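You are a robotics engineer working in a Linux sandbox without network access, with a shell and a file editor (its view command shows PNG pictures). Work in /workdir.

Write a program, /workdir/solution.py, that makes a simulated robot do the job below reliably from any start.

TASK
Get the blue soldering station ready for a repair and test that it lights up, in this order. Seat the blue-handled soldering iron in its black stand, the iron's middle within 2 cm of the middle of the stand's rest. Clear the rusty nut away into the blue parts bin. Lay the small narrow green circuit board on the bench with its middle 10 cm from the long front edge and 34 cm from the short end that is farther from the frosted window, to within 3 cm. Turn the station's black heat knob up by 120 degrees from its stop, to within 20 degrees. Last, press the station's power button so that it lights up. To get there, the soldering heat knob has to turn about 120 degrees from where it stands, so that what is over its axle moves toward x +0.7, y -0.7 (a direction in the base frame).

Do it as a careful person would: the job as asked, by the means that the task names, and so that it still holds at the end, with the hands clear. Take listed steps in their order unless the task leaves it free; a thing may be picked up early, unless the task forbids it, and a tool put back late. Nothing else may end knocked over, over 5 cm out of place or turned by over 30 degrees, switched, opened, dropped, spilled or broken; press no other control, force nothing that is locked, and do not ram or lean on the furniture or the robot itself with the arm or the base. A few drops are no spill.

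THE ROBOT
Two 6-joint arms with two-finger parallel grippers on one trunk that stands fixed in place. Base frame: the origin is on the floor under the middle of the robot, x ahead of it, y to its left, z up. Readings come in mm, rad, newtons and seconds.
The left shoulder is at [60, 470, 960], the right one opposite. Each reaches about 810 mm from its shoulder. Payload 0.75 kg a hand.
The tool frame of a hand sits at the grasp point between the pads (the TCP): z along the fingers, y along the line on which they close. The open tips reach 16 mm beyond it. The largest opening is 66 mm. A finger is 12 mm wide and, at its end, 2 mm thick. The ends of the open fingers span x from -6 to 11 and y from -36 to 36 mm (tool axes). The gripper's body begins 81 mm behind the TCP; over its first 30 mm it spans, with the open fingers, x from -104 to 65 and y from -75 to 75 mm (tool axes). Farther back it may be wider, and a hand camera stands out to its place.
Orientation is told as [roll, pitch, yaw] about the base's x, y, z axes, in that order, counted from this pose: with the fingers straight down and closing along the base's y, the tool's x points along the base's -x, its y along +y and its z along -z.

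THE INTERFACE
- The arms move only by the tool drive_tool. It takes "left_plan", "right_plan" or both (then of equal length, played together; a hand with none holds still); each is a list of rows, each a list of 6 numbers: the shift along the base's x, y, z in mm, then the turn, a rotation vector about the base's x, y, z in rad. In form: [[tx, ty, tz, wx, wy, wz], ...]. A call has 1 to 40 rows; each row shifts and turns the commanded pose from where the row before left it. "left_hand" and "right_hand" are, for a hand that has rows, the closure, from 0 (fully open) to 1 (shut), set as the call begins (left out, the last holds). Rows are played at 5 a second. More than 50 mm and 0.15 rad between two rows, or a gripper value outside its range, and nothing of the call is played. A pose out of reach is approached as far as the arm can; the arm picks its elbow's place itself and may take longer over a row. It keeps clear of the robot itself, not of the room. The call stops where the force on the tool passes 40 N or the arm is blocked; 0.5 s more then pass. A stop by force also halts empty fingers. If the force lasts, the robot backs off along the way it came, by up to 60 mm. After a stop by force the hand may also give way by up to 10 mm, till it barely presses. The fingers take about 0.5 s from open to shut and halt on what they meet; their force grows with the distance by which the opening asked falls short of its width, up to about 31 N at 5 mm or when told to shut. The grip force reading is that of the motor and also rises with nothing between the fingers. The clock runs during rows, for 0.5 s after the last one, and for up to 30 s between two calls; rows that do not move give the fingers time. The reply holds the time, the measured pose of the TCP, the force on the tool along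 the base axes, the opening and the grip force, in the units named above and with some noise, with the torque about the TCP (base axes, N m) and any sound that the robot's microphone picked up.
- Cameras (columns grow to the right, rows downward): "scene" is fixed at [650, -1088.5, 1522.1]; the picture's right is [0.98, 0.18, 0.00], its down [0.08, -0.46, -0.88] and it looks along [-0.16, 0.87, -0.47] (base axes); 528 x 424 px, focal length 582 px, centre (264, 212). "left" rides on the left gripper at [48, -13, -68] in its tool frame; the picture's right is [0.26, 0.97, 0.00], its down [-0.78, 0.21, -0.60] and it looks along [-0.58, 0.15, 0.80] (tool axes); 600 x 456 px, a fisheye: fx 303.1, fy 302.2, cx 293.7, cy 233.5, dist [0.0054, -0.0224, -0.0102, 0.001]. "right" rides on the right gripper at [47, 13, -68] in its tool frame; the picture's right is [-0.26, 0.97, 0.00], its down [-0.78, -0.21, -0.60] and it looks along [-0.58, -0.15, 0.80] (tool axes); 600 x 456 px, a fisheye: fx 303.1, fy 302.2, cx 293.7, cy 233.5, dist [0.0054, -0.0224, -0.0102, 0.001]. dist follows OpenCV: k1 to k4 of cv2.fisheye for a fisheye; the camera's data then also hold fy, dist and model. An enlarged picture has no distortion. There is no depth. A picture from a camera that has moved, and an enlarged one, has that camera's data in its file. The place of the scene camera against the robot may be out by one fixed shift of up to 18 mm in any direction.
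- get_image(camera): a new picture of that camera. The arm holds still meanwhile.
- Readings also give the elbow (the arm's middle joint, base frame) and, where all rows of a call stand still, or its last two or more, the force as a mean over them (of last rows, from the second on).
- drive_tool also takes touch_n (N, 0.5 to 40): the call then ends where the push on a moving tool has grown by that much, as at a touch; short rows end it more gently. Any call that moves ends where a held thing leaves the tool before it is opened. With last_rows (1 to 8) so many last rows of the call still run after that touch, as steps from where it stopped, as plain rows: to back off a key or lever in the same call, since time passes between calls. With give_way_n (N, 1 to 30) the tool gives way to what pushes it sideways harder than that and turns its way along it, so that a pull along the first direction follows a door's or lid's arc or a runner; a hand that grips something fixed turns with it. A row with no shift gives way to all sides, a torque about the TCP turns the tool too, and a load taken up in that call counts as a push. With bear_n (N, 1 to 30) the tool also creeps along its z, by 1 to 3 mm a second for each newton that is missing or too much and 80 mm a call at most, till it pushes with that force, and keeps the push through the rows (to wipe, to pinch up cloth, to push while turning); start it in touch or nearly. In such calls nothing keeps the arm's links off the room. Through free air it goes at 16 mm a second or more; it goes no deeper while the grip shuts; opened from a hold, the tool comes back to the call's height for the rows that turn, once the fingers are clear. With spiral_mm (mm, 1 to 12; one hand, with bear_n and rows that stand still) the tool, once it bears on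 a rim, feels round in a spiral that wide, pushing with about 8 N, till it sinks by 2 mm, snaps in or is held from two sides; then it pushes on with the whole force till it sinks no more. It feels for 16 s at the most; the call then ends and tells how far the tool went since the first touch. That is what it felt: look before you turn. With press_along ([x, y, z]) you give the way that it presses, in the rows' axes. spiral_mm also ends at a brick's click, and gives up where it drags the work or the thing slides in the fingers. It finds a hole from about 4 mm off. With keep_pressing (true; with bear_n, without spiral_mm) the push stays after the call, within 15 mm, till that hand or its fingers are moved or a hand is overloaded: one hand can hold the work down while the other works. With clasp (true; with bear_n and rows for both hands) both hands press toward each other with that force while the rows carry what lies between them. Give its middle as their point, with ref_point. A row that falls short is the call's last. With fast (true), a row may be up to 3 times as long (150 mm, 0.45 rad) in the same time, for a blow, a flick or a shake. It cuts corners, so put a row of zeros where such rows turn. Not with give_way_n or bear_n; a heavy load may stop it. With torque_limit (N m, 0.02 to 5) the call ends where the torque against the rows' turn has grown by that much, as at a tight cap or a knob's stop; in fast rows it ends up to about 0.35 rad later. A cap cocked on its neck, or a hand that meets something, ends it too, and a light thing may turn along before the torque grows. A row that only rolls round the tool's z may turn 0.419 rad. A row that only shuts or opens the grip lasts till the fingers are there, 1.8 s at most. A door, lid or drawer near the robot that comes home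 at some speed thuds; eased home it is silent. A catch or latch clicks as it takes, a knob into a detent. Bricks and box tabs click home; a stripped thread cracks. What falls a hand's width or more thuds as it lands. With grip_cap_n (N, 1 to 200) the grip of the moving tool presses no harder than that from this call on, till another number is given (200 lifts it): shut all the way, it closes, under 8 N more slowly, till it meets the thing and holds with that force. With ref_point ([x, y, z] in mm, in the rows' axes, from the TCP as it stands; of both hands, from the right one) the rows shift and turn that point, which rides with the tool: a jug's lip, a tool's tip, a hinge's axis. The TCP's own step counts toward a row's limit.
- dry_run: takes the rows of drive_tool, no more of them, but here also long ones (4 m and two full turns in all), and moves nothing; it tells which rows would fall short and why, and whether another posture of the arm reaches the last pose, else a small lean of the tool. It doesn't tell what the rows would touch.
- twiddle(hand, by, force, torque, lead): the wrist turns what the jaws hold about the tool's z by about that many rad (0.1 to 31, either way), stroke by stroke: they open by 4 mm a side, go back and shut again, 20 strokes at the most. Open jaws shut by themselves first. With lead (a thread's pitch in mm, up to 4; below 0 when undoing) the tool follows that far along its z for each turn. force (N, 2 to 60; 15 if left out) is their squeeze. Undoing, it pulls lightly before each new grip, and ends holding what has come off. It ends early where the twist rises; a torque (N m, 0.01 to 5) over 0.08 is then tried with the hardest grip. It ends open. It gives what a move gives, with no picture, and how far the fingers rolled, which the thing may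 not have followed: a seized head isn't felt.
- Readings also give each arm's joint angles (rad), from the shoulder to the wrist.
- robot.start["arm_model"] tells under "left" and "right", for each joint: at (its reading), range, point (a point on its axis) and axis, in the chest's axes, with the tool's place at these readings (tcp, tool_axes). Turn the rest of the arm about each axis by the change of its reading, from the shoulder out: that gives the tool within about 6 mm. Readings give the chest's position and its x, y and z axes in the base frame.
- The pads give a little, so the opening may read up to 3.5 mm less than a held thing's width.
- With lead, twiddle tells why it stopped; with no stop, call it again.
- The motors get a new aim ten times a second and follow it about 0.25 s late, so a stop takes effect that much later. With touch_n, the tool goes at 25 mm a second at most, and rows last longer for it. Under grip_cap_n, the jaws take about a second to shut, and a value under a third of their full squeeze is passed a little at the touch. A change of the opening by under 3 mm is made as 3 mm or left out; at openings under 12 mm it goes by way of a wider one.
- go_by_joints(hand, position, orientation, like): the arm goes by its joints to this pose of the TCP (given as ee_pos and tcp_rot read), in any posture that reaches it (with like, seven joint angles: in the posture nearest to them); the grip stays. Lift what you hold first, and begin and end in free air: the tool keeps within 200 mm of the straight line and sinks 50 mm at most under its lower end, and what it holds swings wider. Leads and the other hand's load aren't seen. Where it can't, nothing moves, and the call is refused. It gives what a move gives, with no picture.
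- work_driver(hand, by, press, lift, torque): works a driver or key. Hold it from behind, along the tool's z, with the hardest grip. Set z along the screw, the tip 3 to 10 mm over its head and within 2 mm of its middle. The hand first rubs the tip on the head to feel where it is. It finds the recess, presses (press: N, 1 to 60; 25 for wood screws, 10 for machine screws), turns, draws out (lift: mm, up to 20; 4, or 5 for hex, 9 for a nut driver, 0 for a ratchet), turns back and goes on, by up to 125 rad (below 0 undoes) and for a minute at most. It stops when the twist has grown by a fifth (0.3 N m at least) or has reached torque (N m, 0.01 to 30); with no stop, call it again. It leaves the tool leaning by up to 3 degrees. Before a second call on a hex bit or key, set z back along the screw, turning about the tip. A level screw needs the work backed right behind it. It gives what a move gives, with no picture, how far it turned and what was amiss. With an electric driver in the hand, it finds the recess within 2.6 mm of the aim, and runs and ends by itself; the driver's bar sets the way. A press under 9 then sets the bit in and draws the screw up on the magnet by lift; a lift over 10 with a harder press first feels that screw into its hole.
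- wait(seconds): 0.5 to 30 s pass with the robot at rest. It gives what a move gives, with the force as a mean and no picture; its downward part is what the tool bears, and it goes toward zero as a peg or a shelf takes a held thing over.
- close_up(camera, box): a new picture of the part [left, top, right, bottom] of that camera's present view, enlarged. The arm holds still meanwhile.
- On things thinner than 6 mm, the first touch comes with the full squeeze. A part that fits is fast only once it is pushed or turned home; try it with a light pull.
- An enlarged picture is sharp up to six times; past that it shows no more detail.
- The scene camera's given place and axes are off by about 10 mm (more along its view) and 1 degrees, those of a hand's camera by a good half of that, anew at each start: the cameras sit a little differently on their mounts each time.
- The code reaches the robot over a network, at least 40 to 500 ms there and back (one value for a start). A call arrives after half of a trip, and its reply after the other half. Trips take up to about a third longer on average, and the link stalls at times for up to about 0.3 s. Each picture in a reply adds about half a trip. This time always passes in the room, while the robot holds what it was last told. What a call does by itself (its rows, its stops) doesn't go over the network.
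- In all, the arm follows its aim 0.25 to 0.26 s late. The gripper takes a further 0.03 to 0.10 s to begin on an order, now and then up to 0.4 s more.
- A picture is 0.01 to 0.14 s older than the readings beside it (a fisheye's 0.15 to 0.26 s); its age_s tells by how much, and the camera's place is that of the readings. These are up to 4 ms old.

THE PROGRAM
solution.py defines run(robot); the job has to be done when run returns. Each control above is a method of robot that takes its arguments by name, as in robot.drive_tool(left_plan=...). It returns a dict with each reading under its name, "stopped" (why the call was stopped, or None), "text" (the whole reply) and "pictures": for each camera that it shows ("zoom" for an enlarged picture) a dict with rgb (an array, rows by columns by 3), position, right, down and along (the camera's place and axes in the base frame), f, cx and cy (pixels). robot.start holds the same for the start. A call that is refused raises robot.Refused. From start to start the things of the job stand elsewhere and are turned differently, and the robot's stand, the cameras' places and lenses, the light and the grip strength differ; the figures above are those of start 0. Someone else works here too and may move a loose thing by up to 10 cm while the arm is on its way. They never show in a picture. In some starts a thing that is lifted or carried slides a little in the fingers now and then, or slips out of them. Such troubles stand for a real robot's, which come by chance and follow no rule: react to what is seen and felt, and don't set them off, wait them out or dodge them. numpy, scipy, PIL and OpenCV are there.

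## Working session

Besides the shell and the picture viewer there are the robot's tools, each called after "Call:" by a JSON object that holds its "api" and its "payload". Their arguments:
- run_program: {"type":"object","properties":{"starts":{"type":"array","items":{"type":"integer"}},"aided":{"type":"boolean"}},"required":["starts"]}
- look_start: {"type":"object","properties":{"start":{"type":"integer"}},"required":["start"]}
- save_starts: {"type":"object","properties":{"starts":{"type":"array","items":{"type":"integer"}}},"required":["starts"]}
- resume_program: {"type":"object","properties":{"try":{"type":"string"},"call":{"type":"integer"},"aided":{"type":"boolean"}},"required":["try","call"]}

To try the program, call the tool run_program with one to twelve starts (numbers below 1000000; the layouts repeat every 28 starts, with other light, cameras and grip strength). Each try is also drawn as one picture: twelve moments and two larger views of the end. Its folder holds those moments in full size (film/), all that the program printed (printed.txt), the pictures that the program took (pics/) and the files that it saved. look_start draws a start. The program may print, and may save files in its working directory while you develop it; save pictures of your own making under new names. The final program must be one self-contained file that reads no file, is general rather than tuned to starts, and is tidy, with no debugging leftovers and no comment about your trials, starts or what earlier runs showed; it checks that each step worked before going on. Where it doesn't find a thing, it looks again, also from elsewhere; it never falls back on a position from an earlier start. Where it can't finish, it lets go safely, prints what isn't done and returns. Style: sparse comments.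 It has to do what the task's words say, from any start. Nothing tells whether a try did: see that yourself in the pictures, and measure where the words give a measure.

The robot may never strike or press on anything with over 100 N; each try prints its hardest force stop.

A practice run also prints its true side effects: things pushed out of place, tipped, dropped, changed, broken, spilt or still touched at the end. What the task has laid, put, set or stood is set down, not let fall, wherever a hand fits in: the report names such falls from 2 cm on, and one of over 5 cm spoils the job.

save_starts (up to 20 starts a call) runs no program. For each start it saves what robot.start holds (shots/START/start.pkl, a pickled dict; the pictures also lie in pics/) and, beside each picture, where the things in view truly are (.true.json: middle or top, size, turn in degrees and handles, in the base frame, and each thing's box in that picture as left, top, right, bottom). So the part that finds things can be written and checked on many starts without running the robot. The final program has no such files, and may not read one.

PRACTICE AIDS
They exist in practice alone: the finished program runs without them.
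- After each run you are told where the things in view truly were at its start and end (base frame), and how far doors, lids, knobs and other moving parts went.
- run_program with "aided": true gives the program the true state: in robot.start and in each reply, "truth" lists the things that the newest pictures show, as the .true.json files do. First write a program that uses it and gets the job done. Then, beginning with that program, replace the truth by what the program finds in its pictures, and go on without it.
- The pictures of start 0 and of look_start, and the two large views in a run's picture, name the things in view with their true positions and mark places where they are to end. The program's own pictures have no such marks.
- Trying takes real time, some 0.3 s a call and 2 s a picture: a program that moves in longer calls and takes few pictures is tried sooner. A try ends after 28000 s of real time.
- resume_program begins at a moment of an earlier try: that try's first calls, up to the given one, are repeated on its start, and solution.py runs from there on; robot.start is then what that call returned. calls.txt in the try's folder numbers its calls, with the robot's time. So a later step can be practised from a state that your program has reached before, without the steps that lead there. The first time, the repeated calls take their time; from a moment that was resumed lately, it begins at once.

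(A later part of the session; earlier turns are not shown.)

```bash
cd /workdir; ls runs | tail -12; ls runs/034_start2032; cat runs/034_start2032/printed.txt; wc -l src/*.py solution.py
```

```text
033_start2024
033_start2025
033_start2026
033_start2027
034_start2028
034_start2029
034_start2030
034_start2031
034_start2032
034_start2033
034_start2034
034_start2035
calls.txt
film
film.png
pics
printed.txt
solution.py
Stopped: the circuit board is not in sight. Not done: iron in its stand, nut in the bin, circuit board in its place, heat knob turned up, station switched on.
   101 src/a_kin.py
   222 src/b_view.py
   364 src/c_things.py
   152 src/d_arm.py
   348 src/e_cell.py
   627 src/f_job.py
  1814 solution.py
  3628 total
```

```bash
cd /workdir; cat src/f_job.py
```

```text
# ---------------------------------------------------------------- the job

# How the iron sits: its middle from the rest's, and its dip. The handle lies in the rear V, and the shaft in the
# front one or, where the lead weighs it down, the tail on the stand's foot.
LEVEL, LEANING = ((3, 0, 5), np.radians(6)), ((-6, 0, 14.5), np.radians(-19))
WIDTHS = {IRON: (13, 25), STAND: (0.3, 9), NUT: (8, 29), BOARD: (8, 23)}
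BOARD_PLACE = (340, 100)
# Within this distance of the seated iron's tail, the lead is likely to come down on a thing.
EXPOSED = {NUT: 50, BOARD: 150}
KNOB, BUTTON = np.array([-16.4, -26, 0]), np.array([-4.8, 34, 0])
# The pointer's angle from straight up, clockwise, when the knob is at its stop.
STOP, HEAT = np.radians(-120), np.radians(120)


def lean(R):
    return (np.degrees(np.arccos(min(1, -R[2, 2]))) / 15) ** 2


def winds(arm, first, second):
    """Whether the wrist would take the long way round from one pose to the other, and so wind up the iron's lead."""
    return abs(nearest(arm.side, *first)[5] - nearest(arm.side, *second)[5]) > 3.6


def grip_ways(point, R, gaps, reach, floor):
    """Ways to straddle a point: with the tips past it by a depth in reach, and by floor or more over the bench."""
    for extra, gap in gaps:
        drop = max(-(R[2] @ [x, y, 0]) for x in (-5, 5) for y in (-gap / 2 - 1, gap / 2 + 1))
        depth = min(reach[1], (point[2] - TOP - floor - drop) / -R[2, 2])
        if depth >= reach[0]:
            yield Way(extra + lean(R) + (reach[1] - depth) / 2, point - R @ [4.5, 0, 16 - depth], R, gap, -45 * R[:, 2])


class Job(Workplace):
    def __init__(self, robot):
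        super().__init__(robot)
        self.nose, self.seat, self.seated, self.laid = None, LEVEL, None, False

    def poised(self, arm, way, askew=0.2):
        """Whether the arm is near the start of the way, and can reach its end."""
        shift, angle = span(arm.pose, way.at(1))
        return shift < 14 and angle < askew and all(arm.solve(*way.at(share)) is not None for share in (0, 0.5, 1))

    def pick(self, arm, shape, plan, dearest=np.inf):
        """Take a thing by a way that is cheap enough, looking at it afresh from just above; whether it is held."""
        if shape not in self.things:
            self.hunt(arm, shape)
        for attempt in range(8):
            planned = self.things[shape]
            way = plan(planned)
            if way is None or way.cost > dearest:
                return False
            if abs(arm.gap - way.gap) > 3:
                arm.set_gap(way.gap)
            self.approach(arm, way)
            if not self.find(shape, [self.look(arm)]):
                self.hunt(arm, shape)
                if np.linalg.norm(self.things[shape].p - planned.p) > 10:
                    continue
                self.approach(arm, way)
                self.look(arm)
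            thing = self.things[shape]
            way.follow(planned, thing)
            if thing.shape is not planned.shape or not self.poised(arm, way, 0.2 + 0.05 * attempt):
                continue
            self.straight(arm, way.at(0.4), within=2.5)
            self.straight(arm, way.at(0), step=5, within=4, tries=2)
            arm.set_gap(0)
            p, R = arm.pose
            if WIDTHS[shape][0] < arm.gap < WIDTHS[shape][1]:
                arm.load = Thing(thing.shape, (thing.p - p) @ R + [0, (p - way.p) @ R[:, 1], 0], R.T @ thing.R)
                return True
            self.withdraw(arm, way.gap)
            self.hunt(arm, shape)
        return False

    def let_go(self, arm, gap):
        if arm.load is not None:
            self.things[arm.load.shape.kind], arm.load = arm.load.held_by(*arm.pose), None
        arm.set_gap(gap)

    def draw_back(self, arm):
        p, R = arm.pose
        self.straight(arm, (p - 45 * R[:, 2], R))

    def withdraw(self, arm, gap):
        self.let_go(arm, gap)
        self.draw_back(arm)

    def overhang(self, thing):
        """The drawback of coming near the bench's edges."""
        inside = ((thing.world([thing.shape.middle, *thing.shape.corners]) - self.corner) @ self.axes)[:, :2]
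        return 20 * max(0, 12 + thing.shape.footprint[2] - inside[0].min()) + max(0, -inside.min()) / 8

    def slide(self, arm, drawback, lengths, yaws=(0,)):
        """Slide the gripped thing over the bench to the place with the least drawback, and let go of it."""
        (p, R), ways = arm.pose, []
        start = arm.load.held_by(p, R)
        for angle, length, yaw in itertools.product(degrees(0, 340, 20), lengths, yaws):
            moved = Thing(start.shape, start.p + rz(angle) @ [length, 0, 0], rz(yaw) @ start.R)
            end = moved.p + rz(yaw) @ (p - start.p)
            cost = drawback(moved) + self.overhang(moved) + length / 10 + 10 * abs(yaw)
            ways.append(Way(cost, end, rz(yaw) @ R, 30, 0.7 * (p - end), (0, 0, -0.7 * yaw)))
        if way := self.best_way(arm, ways):
            self.straight(arm, way.at(0), step=6, within=4, tries=2)
        self.withdraw(arm, arm.gap + 18)

    def lower(self, arm, way):
        """Go down the way till the load rests."""
        self.straight(arm, way.at(0.45), within=2.5)
        self.straight(arm, way.at(-0.035), step=4, within=3, tries=2)

    def set_down(self, arm, drawback=lambda thing: 0):
        """Put the load, if it is still there, on the free spot nearby that has the least drawback."""
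        if self.lost(arm):
            return self.let_go(arm, OPEN)
        (p, R), shape, ways = arm.pose, arm.load.shape, []
        start = arm.load.held_by(p, R)
        for along, deep, yaw in itertools.product(range(35, 420, 25), range(35, 260, 25), (0, -0.5, 0.5)):
            moved = Thing(shape, self.spot(along, deep, shape.height), rz(yaw) @ start.R)
            cost = drawback(moved) + self.overhang(moved) + np.linalg.norm(moved.p - start.p) / 25 + 4 * abs(yaw)
            ways.append(Way(cost, moved.p + rz(yaw) @ (p - start.p), rz(yaw) @ R, 36, 30 * UP))
        ways = [way for way in ways if not winds(arm, (p, R), way.at(0))]
        way = self.best_way(arm, ways) or Way(0, p + (TOP + shape.height - start.p[2]) * UP, R, 36, 30 * UP)
        self.approach(arm, way)
        if not self.lost(arm):
            self.locate(arm, arm.view(arm.snap()))
            self.lower(arm, way)
        self.withdraw(arm, way.gap)

    def stays(self, shape, view):
        """Whether a thing shows just where it is known to be."""
        thing = fit(self.things[shape], [view])
        return thing.quality > 0.85 and thing.seen > 0.1 and np.linalg.norm(thing.p - self.things[shape].p) < 13

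    def carry(self, arm, target, plan):
        """Bring the load over its place, or else be rid of it. Where the hand hides the target, it looks from beside it."""
        with contextlib.suppress(Trouble):
            for _ in range(8):
                load, way = arm.load, plan(arm.load)
                if way is None:
                    break
                self.approach(arm, way)
                if self.lost(arm):
                    break
                view = self.look(arm)
                way.allow_for(load, arm.load)
                if target is STAND or target and not self.stays(target, view):
                    planned = self.things[target]
                    self.hunt(arm, target)
                    target = target if np.linalg.norm(self.things[target].p - planned.p) > 30 else None
                elif self.poised(arm, way):
                    return way
        self.set_down(arm)
        return None

    def lying(self, stand):
        """The stand's axes, turned to the way that the iron is to point."""
        return stand.R @ rz(np.pi * (stand.R[:, 0] @ self.nose < 0))

    def cramp(self, stand):
        """By how much a seated iron and the start of its lead lack room beside the bin and before the station."""
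        X = stand.p + np.outer(np.linspace(-105, 115, 23), self.lying(stand)[:, 0])
        room = [distance_to(self.things[STATION], X, [((-20, -65, -26), (150, 65, 69))])]
        room += [distance_to(self.things[BIN], X, [BIN.bounds])] if BIN in self.things else []
        return max(0, 45 - np.min(room))

    def strayed(self, stand):
        return max(np.linalg.norm(stand.world(X) - self.home.world(X)) for X in (0 * UP, STAND.middle))

    def stand_way(self, stand):
        ways = []
        for plate, flip, pitch, roll in itertools.product((-29, 26), (-1, 1), degrees(-40, 40, 8), degrees(-30, 30, 6)):
            R = stand.R @ ry(roll) @ rz(flip * np.pi / 2) @ ry(pitch) @ DOWN
            for way in grip_ways(stand.world([plate, 0, -5]), R, ((0, 26),), (6, 10), 11):
                way.cost += 12 * abs(roll) + (plate < 0)
                ways.append(way)
        return self.best_way(self.right, ways, skip=(STAND,))

    def seat_way(self, load):
        """How to lower an iron that lies so in the hand onto the rest; if it comes in askew, it swings between the pads."""
        arm, stand, ways = self.right, self.things[STAND], []
        lying, (middle, dip), in_hand = self.lying(stand), self.seat, load is arm.load
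        for roll, miss in itertools.product(degrees(-60, 60, 10), degrees(-24, 24, 8) if in_hand else [0]):
            R = lying @ ry(dip + miss) @ rx(roll) @ load.R.T
            way = Way(lean(R) + 200 * miss**2, stand.p + lying @ middle - R @ load.p, R, 36, 45 * UP)
            if -R[2, 2] > 0.7 and not (in_hand and winds(arm, arm.pose, way.at(0))):
                ways.append(way)
        held, arm.load = arm.load, load
        way = self.best_way(arm, ways, rests_on=(STAND,))
        arm.load = held
        return way

    def iron_way(self, iron):
        ways, seats = [], [np.inf]
        for flip, pitch, along in itertools.product((0, np.pi), degrees(-36, 36, 12), (-10, -3, -17)):
            rel = ry(pitch) @ rz(flip) @ DOWN
            seat = self.seat_way(Thing(IRON, [4.5, 0, 7] - along * rel[0], rel.T))
            for roll in degrees(-40, 40, 5) if seat else ():
                for way in grip_ways(iron.world([along, 0, 0]), iron.R @ rx(roll) @ rel, ((0, 50), (1, 42), (2.5, 35)), (4, 10), -1):
                    way.cost += seat.cost + abs(along + 10) / 10 + 60 * winds(self.right, way.at(0), seat.at(0))
                    ways.append(way)
            seats += [seat.cost] if seat else []
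        for way in ways:
            way.cost -= min(seats)
        return self.best_way(self.right, ways, skip=(IRON,))

    def drag_way(self, iron):
        """Any grip of the handle, even a shallow one with a finger on the bench."""
        ways = []
        for flip, pitch, roll, along in itertools.product((0, np.pi), degrees(-36, 36, 12), degrees(-48, 48, 4), (-10, -35, -60, -80)):
            R = iron.R @ rx(roll) @ ry(pitch) @ rz(flip) @ DOWN
            for way in grip_ways(iron.world([along, 0, 0]), R, ((0, 36), (2, 30)), (4, 10), -5):
                way.cost += 10 * abs(roll) + abs(along + 35) / 15
                ways.append(way)
        return self.best_way(self.right, ways, skip=(IRON,))

    def awkward(self, arm, thing):
        """The drawback of a place that is far from the arm's shoulder, near other things or near the board's place."""
        room = [distance_to(other, thing.p) for shape, other in self.things.items() if shape is not thing.shape.kind]
        room.append(np.linalg.norm(thing.p - self.spot(*BOARD_PLACE)) - 40)
        return max(0, np.hypot(*(thing.p - SHOULDER[arm.side])[:2]) - 610) / 2.5 + max(0, 60 - min(room)) / 2

    def from_tail(self, thing, reach=150):
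        """How far a thing lies from under the seated iron's tail and the start of its lead."""
        stand = self.things[STAND]
        X = stand.p + np.outer(np.linspace(-reach, -40, 12), self.lying(stand)[:, 0])
        return distance_to(thing, X * [1, 1, 0] + thing.p[2] * UP).min()

    def snared(self, arm):
        """Whether lifting the gripped thing would take the lead along."""
        thing = arm.load.held_by(*arm.pose)
        caught = arm.gap > 24 and self.near_lead(thing) < 10 if thing.shape.kind is NUT else self.near_lead(thing) < -1.5
        return caught or self.snare(*arm.pose, arm.gap + 10) > 0.5

    def stow(self, arm):
        """Put the gripped nut or board where its taker gets at it freely; from under the lead it is drawn out along the bench."""
        taker = self.left if arm.load.shape.kind is NUT else self.right

        def drawback(thing):
            cost = self.awkward(taker, thing) + max(0, 30 - self.near_lead(thing)) + max(0, 60 - self.from_tail(thing))
            if self.seated is None:
                cost += max(0, EXPOSED[thing.shape.kind] + 20 - self.from_tail(thing)) / 4
            if self.seated is None and taker is self.right:
                # The slack of the lead will go toward the bench's near end.
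                cost += max(0, 260 - (thing.p - self.corner) @ self.axes[:, 0]) / 8
            return cost

        def strain_on_lead(thing):
            end, port = p + thing.p - start.p, self.things[STATION].p
            return self.shove(p, end) + caught * max(0, np.linalg.norm(end - port) - np.linalg.norm(p - port))

        if self.snared(arm):
            (p, R), start = arm.pose, arm.load.held_by(*arm.pose)
            caught = self.snare(p, R, arm.gap + 10)
            self.slide(arm, lambda thing: (drawback(thing) + strain_on_lead(thing)) / 2, (30, 45) if caught > 0.5 else (30, 45, 65))
        else:
            self.draw_back(arm)
            self.set_down(arm, drawback)
        self.review()

    def nut_taker(self, favour):
        """The arm that gets at the nut best, with that much favour for the left one, and its plan."""
        left, right = (getattr(self.nut_way(arm, self.things[NUT]), "cost", np.inf) for arm in (self.left, self.right))
        arm = self.left if left - favour < right else self.right
        return arm, functools.partial(self.nut_way, arm)

    def move_aside(self, shape, dearest=np.inf):
        arm, plan = self.nut_taker(0) if shape is NUT else (self.right, self.board_way)
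        if self.pick(arm, shape, plan, dearest):
            self.stow(arm)

    def look_round(self, arm, point, swings):
        self.views = []
        for swing in swings:
            facing = self.heading((90 if arm is self.right else 0) + swing)
            self.travel(arm, self.vantage(arm, point + rz(facing) @ [0, -2 * swing, 0], facing))
            self.look(arm)
        return self.views

    def iron_offset(self):
        """How far the iron's middle is from that of the rest."""
        self.scan()
        self.make_sure(STAND, IRON)
        return np.linalg.norm(self.things[IRON].p - self.things[STAND].p)

    def board_offset(self):
        self.make_sure(BOARD)
        return np.linalg.norm((self.things[BOARD].p - self.spot(*BOARD_PLACE))[:2])

    def review(self):
        """Look over the bench, and put the iron and the board back if they have left their places."""
        limit = np.inf if self.seated is None else max(19.3, self.seated + 3)
< truncated lines 295-343 >
...offset()
            if offset < (17 if self.things[IRON].p[2] - self.things[STAND].p[2] < 11 or tipped > 1 else 15) + 0.4 * tipped:
                self.seated = offset
                return
            tipped += offset < 40
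        raise Trouble("the iron does not stay in its stand")

    def free_lead(self):
        """Hold the iron high, so that its lead comes off whatever it has caught on."""
        with contextlib.suppress(Trouble):
            self.travel(self.right, self.vantage(self.right, self.spot(220, 110), bearing(-self.right.pose[1][:, 0]), 220))

    def uncover_board(self):
        """This may stir the lead and with it the iron, so it comes before the nut goes into the bin."""
        for _ in range(3):
            if self.near_lead(self.things[BOARD]) < 0:
                self.move_aside(BOARD)

    def nut_way(self, arm, nut):
        """The hand is located by the bench's grain, so its camera had best look inward."""
        ways, flats, inward = [], np.arange(nut.shape.sides) * 2 * np.pi / nut.shape.sides, unit(self.spot(300, 150) - nut.p)
        for flat, skew, pitch, roll in itertools.product(flats, degrees(-15, 15, 15), degrees(-40, 40, 8), degrees(-16, 16, 8)):
            R = nut.R @ rz(flat + skew) @ rx(roll) @ ry(pitch) @ DOWN
            for way in grip_ways(nut.p, R, ((0, 46), (1, 39), (2.5, 33)), (2, 8), -2):
                way.cost += abs(skew) * 6 + abs(roll) * 8 + 1 + R[:, 0] @ inward
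                ways.append(way)
        return self.best_way(arm, ways, skip=(NUT,))

    def bin_way(self, load):
        """The hand just fits into the bin with its rail along it, if it leans outward and swings in on the way down."""
        arm, bin_, ways = self.left, self.things[BIN], []
        across = bin_.R[:, 1] * np.sign(bin_.R[:, 1] @ (bin_.p - SHOULDER[arm.side]))
        along = np.cross(UP, across)
        lowest = np.concatenate([load.world(load.shape.corners), box((0, 9.5), (-17, 17), (16, 16))])
        for tilt, roll, (drop, dear) in itertools.product(degrees(0, 42, 6), degrees(-10, 10, 10), ((0, 0), (11, 4), (20, 45))):
            R = rz(bearing(across)) @ rx(roll) @ hand_rot(0, tilt)
            high = TOP + 4 + drop - (lowest @ R[2]).min()
            for out, aside, (swing, drift) in itertools.product(np.arange(-4, 51, 9), (-20, 0, 20), ((0, 0), (0.12, 0), (0.24, 0), (0.24, 15))):
                p = bin_.p + out * across + aside * along - R @ load.p
                cost = lean(R) / 2 + abs(aside) / 40 + swing + dear
                ways.append(Way(cost, np.array([*p[:2], high]), R, 32, (150 - drop) * UP + drift * across, -swing * along))
        return self.best_way(arm, ways, floor=BIN)

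    def shows_nut(self, view):
        """Whether a small dark lump that is not blue lies on the bin's floor."""
        X = self.things[BIN].world(np.dstack(np.meshgrid(np.arange(-112, 113), np.arange(-72, 73), [-53])))
        seen, blueness = view.sample(view.seen, X), view.sample(view.blue - view.red, X)
        if seen.sum() < 1500 or np.median(blueness[seen]) < 0.5:
            return False
        lumps = morph(seen & (blueness < 0.55 * np.median(blueness[seen])), cv2.MORPH_OPEN, 9)
        _, label, sizes, _ = cv2.connectedComponentsWithStats(lumps.astype(np.uint8))
        return any(area > 120 and max(width, height) < 60 and np.median(view.sample(view.light, X[label == k])) < -0.7
                   for k, (_, _, width, height, area) in enumerate(sizes))

    def drop_nut(self, arm):
        """Release the held nut on the bin's floor; whether it is then seen there."""
        way, binned = self.carry(arm, BIN, self.bin_way), False
        if way:
            for share in (0.75, 0.45, 0.15):
                self.straight(arm, way.at(share), step=10, within=3)
            self.straight(arm, way.at(0), step=5, within=3, tries=2)
            self.let_go(arm, way.gap)
            for share in (0.15, 0.45, 0.75, 1):
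                self.straight(arm, way.at(share), step=10, within=4)
                binned = binned or self.shows_nut(arm.view(arm.snap()))
        for swing in (60, -60):
            if not binned:
                arm.set_gap(OPEN)
                self.travel(arm, self.vantage(arm, self.things[BIN].p + 30 * self.axes[:, 0], self.heading(swing), 210))
                binned = self.shows_nut(self.look(arm))
        return binned

    def bin_nut(self):
        baffled = None
        for attempt in range(8):
            arm, plan = self.nut_taker({None: 22 + 5 * attempt, self.left: -100, self.right: 100}[baffled])
            baffled = None if self.pick(arm, NUT, plan) else arm
            if baffled:
                continue
            if arm is self.right or attempt < 4 and self.snared(arm):
                self.stow(arm)
                continue
            self.draw_back(arm)
            seen = self.drop_nut(arm)
            if not seen:
                self.review()
            if seen or distance_to(self.things[BIN], self.things[NUT].p, [BIN.bounds]) < 0:
                self.loose.remove(NUT)
                del self.things[NUT]
                return
        raise Trouble("the nut does not get into the bin")

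    def board_way(self, board):
        arm, ways = self.right, []
        for flip, pitch in itertools.product((0, np.pi), degrees(-42, 42, 7)):
            rel = rz(flip) @ ry(pitch) @ DOWN
            lays = [arm.solve(self.spot(*BOARD_PLACE, 10), rz(yaw) @ rel) for yaw in degrees(0, 330, 30)]
            lay = min([strain(q) for q in lays if q is not None], default=60)
            for along, roll in itertools.product((0, -12, 12, -24, 24), degrees(-12, 12, 6)):
                for way in grip_ways(board.world([along, 0, 2.5]), board.R @ rx(roll) @ rel, ((0, 44), (1, 37), (2.5, 31)), (3, 8), -2):
                    way.cost += lay + abs(along) / 10 + abs(roll) * 20
                    ways.append(way)
        return self.best_way(arm, ways, skip=(BOARD,))

    def lay_way(self, load):
        arm, ways = self.right, []
        for yaw, du, dv in itertools.product(degrees(0, 345, 15), (0, -12, 12), (0, -12, 12)):
            R = rz(yaw) @ load.R.T
            p = self.spot(BOARD_PLACE[0] + du, BOARD_PLACE[1] + dv, BOARD.height)
            cost = np.hypot(du, dv) / 2 + np.linalg.norm(rotvec(R @ arm.pose[1].T)) + max(0, 20 - self.near_lead(Thing(BOARD, p, rz(yaw))))
            ways.append(Way(cost, p - R @ load.p, R, 34, 30 * UP))
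        return self.best_way(arm, ways)

    def lay_board(self):
        arm, self.laid = self.right, False
        for attempt in range(7):
            if not self.pick(arm, BOARD, self.board_way):
                break
            if attempt < 3 and self.snared(arm):
                self.stow(arm)
                continue
            self.draw_back(arm)
            if way := self.carry(arm, None, self.lay_way):
                self.lower(arm, way)
                self.withdraw(arm, way.gap)
            self.review()
            if self.board_offset() < 21:
                self.laid = True
                return
        raise Trouble("the circuit board does not get to its place")

    def panel_pose(self, point, rise, side, roll=0.0):
        """The hand with the middle of its tips at a point of the station, coming from above by rise."""
        station = self.things[STATION]
        R = station.R @ rx(roll) @ rz(side) @ hand_rot(0, np.pi / 2 - rise)
        return station.world(point) - R @ [4.5, 0, 16], R

    def knob_pose(self, rise, roll):
        return self.panel_pose([-3.5 - 5 * np.sin(rise), KNOB[1], 0] + rx(roll) @ [0, 0, -1.5], rise, 0, roll)

    def stroke_way(self, wanted):
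        """The rise and the first and last roll of the longest free stroke, up to the wanted turn."""
        arm, best, rolls = self.right, None, degrees(-60, 60, 2.5)
        for rise in degrees(21, 60, 3):
            poses = [self.knob_pose(rise, roll) for roll in rolls]
            path = [arm.solve(*pose) for pose in poses]
            cost = np.full(len(rolls), np.inf)
            for k, q in enumerate(path):
                if q is not None and arm.solve(poses[k][0] - 45 * poses[k][1][:, 2], poses[k][1]) is not None:
                    cost[k] = strain(q) + self.crowding(arm, [q], 34, skip=(STATION,))
            for a, b in itertools.combinations(range(len(rolls)), 2):
                swept = min(rolls[b] - rolls[a], abs(wanted))
                total = cost[a:b + 1].max() + 3 * abs(wanted) / swept
                if total < (best[0] if best else 60):
                    best = total, rise, *(rolls[a], rolls[a] + swept)[::int(np.sign(wanted))]
        if best is None:
            raise Trouble("the knob cannot be reached")
        way = Way(best[0], *self.knob_pose(*best[1:3]), 34, None)
        way.back, way.stroke = -45 * way.R[:, 2], best[1:]
        return way

    def face_panel(self, arm, way):
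        """Go to the start of the way and measure the panel from there. Returns the view, or None if the panel does not fit it."""
        self.approach(arm, way)
        view, station = self.look(arm), self.things[STATION]
        moves = [[*axis, 0, 0, 0] for axis in station.R.T] + [[0, 0, 0, 0, 0, 0.01]]
        panel = fit(Thing(PANEL, station.p, station.R), [view], moves, 4.0)
        if panel.quality > 0.5 and abs(panel.p[2] - TOP - PANEL.height) < 6:
            self.things[STATION] = Thing(STATION, panel.p, panel.R)
            return view
        self.find(STATION, self.look_round(arm, station.world([-70, 0, 0]), (-20, 10)))
        return None

    def pointer(self, view):
        """The angle of the knob's white line from straight up, clockwise; None if it does not show."""
        angles, radii = degrees(-180, 179, 1), np.arange(3, 9, 0.75)
        rays = np.stack([0 * angles, -np.sin(angles), np.cos(angles)], -1)
        px = view.pixel(self.things[STATION].world(KNOB + radii[:, None, None] * rays)).astype(np.float32)
        line = cv2.remap(view.light, px, None, cv2.INTER_LINEAR).mean(0)
        line = np.convolve(np.tile(line - np.median(line), 3), np.ones(21) / 21, "same")[len(angles):-len(angles)]
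        return angles[line.argmax()] if line.max() > 0.4 else None

    def glimpse_way(self, rise, side):
        p, R = self.panel_pose(KNOB, rise, side)
        return self.best_way(self.right, [Way(back / 20, p - back * R[:, 2], R, 34, -5 * R[:, 2]) for back in (30, 50, 70)])

    def read_knob(self, arm, way):
        """The pointer's angle, seen from the start of the way or, where the lead hangs before it, from elsewhere."""
        others = itertools.starmap(self.glimpse_way, ((0.5, 0), (1.1, 0), (0.7, 0.35), (0.7, -0.35)))
        for way in itertools.chain([way], (other for other in others if other and other.cost < 25)):
            view = self.face_panel(arm, way)
            if view and (angle := self.pointer(view)) is not None:
                return angle
        return None

    def turn_knob(self):
        arm, wanted = self.right, HEAT
        arm.set_gap(34)
        for _ in range(14):
            angle = self.read_knob(arm, self.stroke_way(wanted))
            wanted = wanted if angle is None else STOP + HEAT - angle
            if abs(wanted) < np.radians(6):
                return
            way = self.stroke_way(wanted)
            if not self.poised(arm, way):
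                if not self.face_panel(arm, way):
                    continue
                way = self.stroke_way(wanted)
            rise, first, last = way.stroke
            self.straight(arm, way.at(0.5), within=2.5)
            self.straight(arm, way.at(0), step=5, within=2.5, tries=2)
            arm.set_gap(0)
            if 14 < arm.gap < 25:
                rolls = np.linspace(first, last, 2 + int(abs(last - first) / 0.05))[1:]
                arm.follow([nearest(arm.side, *self.knob_pose(rise, roll)) for roll in rolls])
                wanted -= 0.8 * (last - first)
            self.withdraw(arm, 34)
        raise Trouble("the heat knob does not get to its mark")

    def press_way(self):
        arm, ways = self.right, []
        for rise, side, roll in itertools.product(degrees(24, 48, 3), degrees(-20, 20, 10), degrees(-30, 30, 15)):
            p, R = self.panel_pose(BUTTON + [-5 * np.sin(rise), 0, 0] + rx(roll) @ [0, 0, -4], rise, side, roll)
            pushed = arm.solve(p + 10 * self.things[STATION].R[:, 0], R)
            if pushed is not None:
                ways.append(Way(4 * rise + 6 * abs(side) + abs(roll) + 2 * strain(pushed), p, R, 0, -45 * R[:, 2]))
        way = self.best_way(arm, ways, skip=(STATION,))
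        if way is None:
            raise Trouble("the power button cannot be reached")
        return way

    def lit(self, view):
        """Whether red digits glow in the display."""
        X = self.things[STATION].world(box([0], *(np.linspace(low + 3, high - 3, 40) for low, high in DISPLAY)))
        glowing = view.sample((view.red > 0.1) & (view.light > -1) & view.seen, X)
        return glowing.sum() > 0.1 * view.sample(view.seen, X).sum() + 10

    def switch_on(self):
        arm = self.right
        for _ in range(8):
            arm.set_gap(50)
            view = self.face_panel(arm, self.press_way())
            if view is None:
                continue
            if self.lit(view):
                return
            way, inward = self.press_way(), self.things[STATION].R[:, 0]
            arm.set_gap(0)
            self.straight(arm, (way.p - 10 * inward, way.R), within=2)
            clicks = arm.clicks
            # The station slides easily, so the push creeps on only till the button clicks.
            for push in np.arange(-5, 6, 1.5):
                self.straight(arm, (way.p + push * inward, way.R), step=2, within=3.5 if push < -2 else np.inf, tries=2)
                if arm.clicks > clicks:
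                    break
            self.straight(arm, (way.p - 15 * inward, way.R))
        raise Trouble("the station does not light up")

    def clear_off(self):
        """Set down whatever the hand still holds, and take the hand away."""
        if self.working.load is not None:
            with contextlib.suppress(Trouble):
                self.set_down(self.working)
        if self.corner is not None:
            self.park(self.working)


def run(robot):
    job = Job(robot)
    steps = [("iron in its stand", [job.survey, job.wake_left, job.make_room, job.seat_iron, job.uncover_board]),
             ("nut in the bin", [job.bin_nut, job.review]),
             ("circuit board in its place", [job.lay_board]),
             ("heat knob turned up", [job.turn_knob, job.review]),
             ("station switched on", [job.switch_on, job.review])]
    try:
        while steps:
            for action in steps[0][1]:
                action()
            steps.pop(0)
    except Exception as trouble:
        print(f"Stopped: {trouble}. Not done: {', '.join(name for name, _ in steps)}.")
    try:
        job.clear_off()
    except Exception as trouble:
        print(f"The hand is not clear: {trouble}.")
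```

```bash
cd /workdir; sed -n 290,346p src/f_job.py
```

```text
        return np.linalg.norm((self.things[BOARD].p - self.spot(*BOARD_PLACE))[:2])

    def review(self):
        """Look over the bench, and put the iron and the board back if they have left their places."""
        limit = np.inf if self.seated is None else max(19.3, self.seated + 3)
        if self.iron_offset() > limit and self.iron_offset() > limit:
            self.seat_iron()
        if self.laid and self.board_offset() > 27:
            self.lay_board()

    def make_room(self):
        arm = self.right
        self.scan(keep=True)
        self.make_sure(*self.loose)
        # Pointing away from the station and the way it lies, the iron bends its lead least.
        self.nose = self.axes @ [1, -0.8, 0]
        self.nose = self.lying(self.things[STAND])[:, 0]
        self.home = self.things[STAND]
        if np.linalg.norm(self.home.p - 120 * self.nose - self.things[STATION].world([-10, 0, 0])) < 65:
            # Its lead would hang over the controls.
            self.nose = -self.nose
        if self.cramp(self.home) > 27 and self.pick(arm, STAND, self.stand_way):
            self.slide(arm, lambda stand: self.cramp(stand) + 10 * max(0, self.strayed(stand) - 34), (16, 25, 33), degrees(-18, 18, 6))
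            self.review()
        for shape in (BOARD, NUT):
            thing = self.things[shape]
            hemmed_in = max(0, 60 - distance_to(self.things[BIN], thing.p))
            if self.from_tail(thing, 115) < 12:
                self.move_aside(shape)
            elif self.from_tail(thing) < EXPOSED[shape] + hemmed_in and (shape is NUT or self.near_lead(thing) > 5):
                self.move_aside(shape, 22)

    def seat_iron(self):
        arm, tipped = self.right, 0
        for attempt in range(11):
            self.seat = LEANING if tipped in (2, 4, 6) else LEVEL
            may_drag = attempt < 2 and np.linalg.norm(self.things[IRON].p - self.things[STAND].p) > 100
            if not self.pick(arm, IRON, self.iron_way, 40 if may_drag else np.inf):
                if not self.pick(arm, IRON, self.drag_way):
                    break
                self.slide(arm, lambda iron: self.awkward(arm, iron), (40, 70, 100))
                self.iron_offset()
                continue
            snared, self.lead = self.snare(*arm.pose, arm.gap + 10) > 0.5, None
            if tipped % 2 and not snared:
                self.free_lead()
            if way := self.carry(arm, STAND, self.seat_way):
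                self.lower(arm, way)
                if self.seat is LEVEL:
                    # With its flange against the front V, the iron's weight is well ahead of the rear one.
                    push = (11 if self.strayed(self.things[STAND]) < 38 else 6) * self.lying(self.things[STAND])[:, 0]
                    self.straight(arm, (way.at(-0.035)[0] + push, way.R), step=2)
                self.withdraw(arm, way.gap)
            offset = self.iron_offset()
            if offset < (17 if self.things[IRON].p[2] - self.things[STAND].p[2] < 11 or tipped > 1 else 15) + 0.4 * tipped:
                self.seated = offset
                return
```

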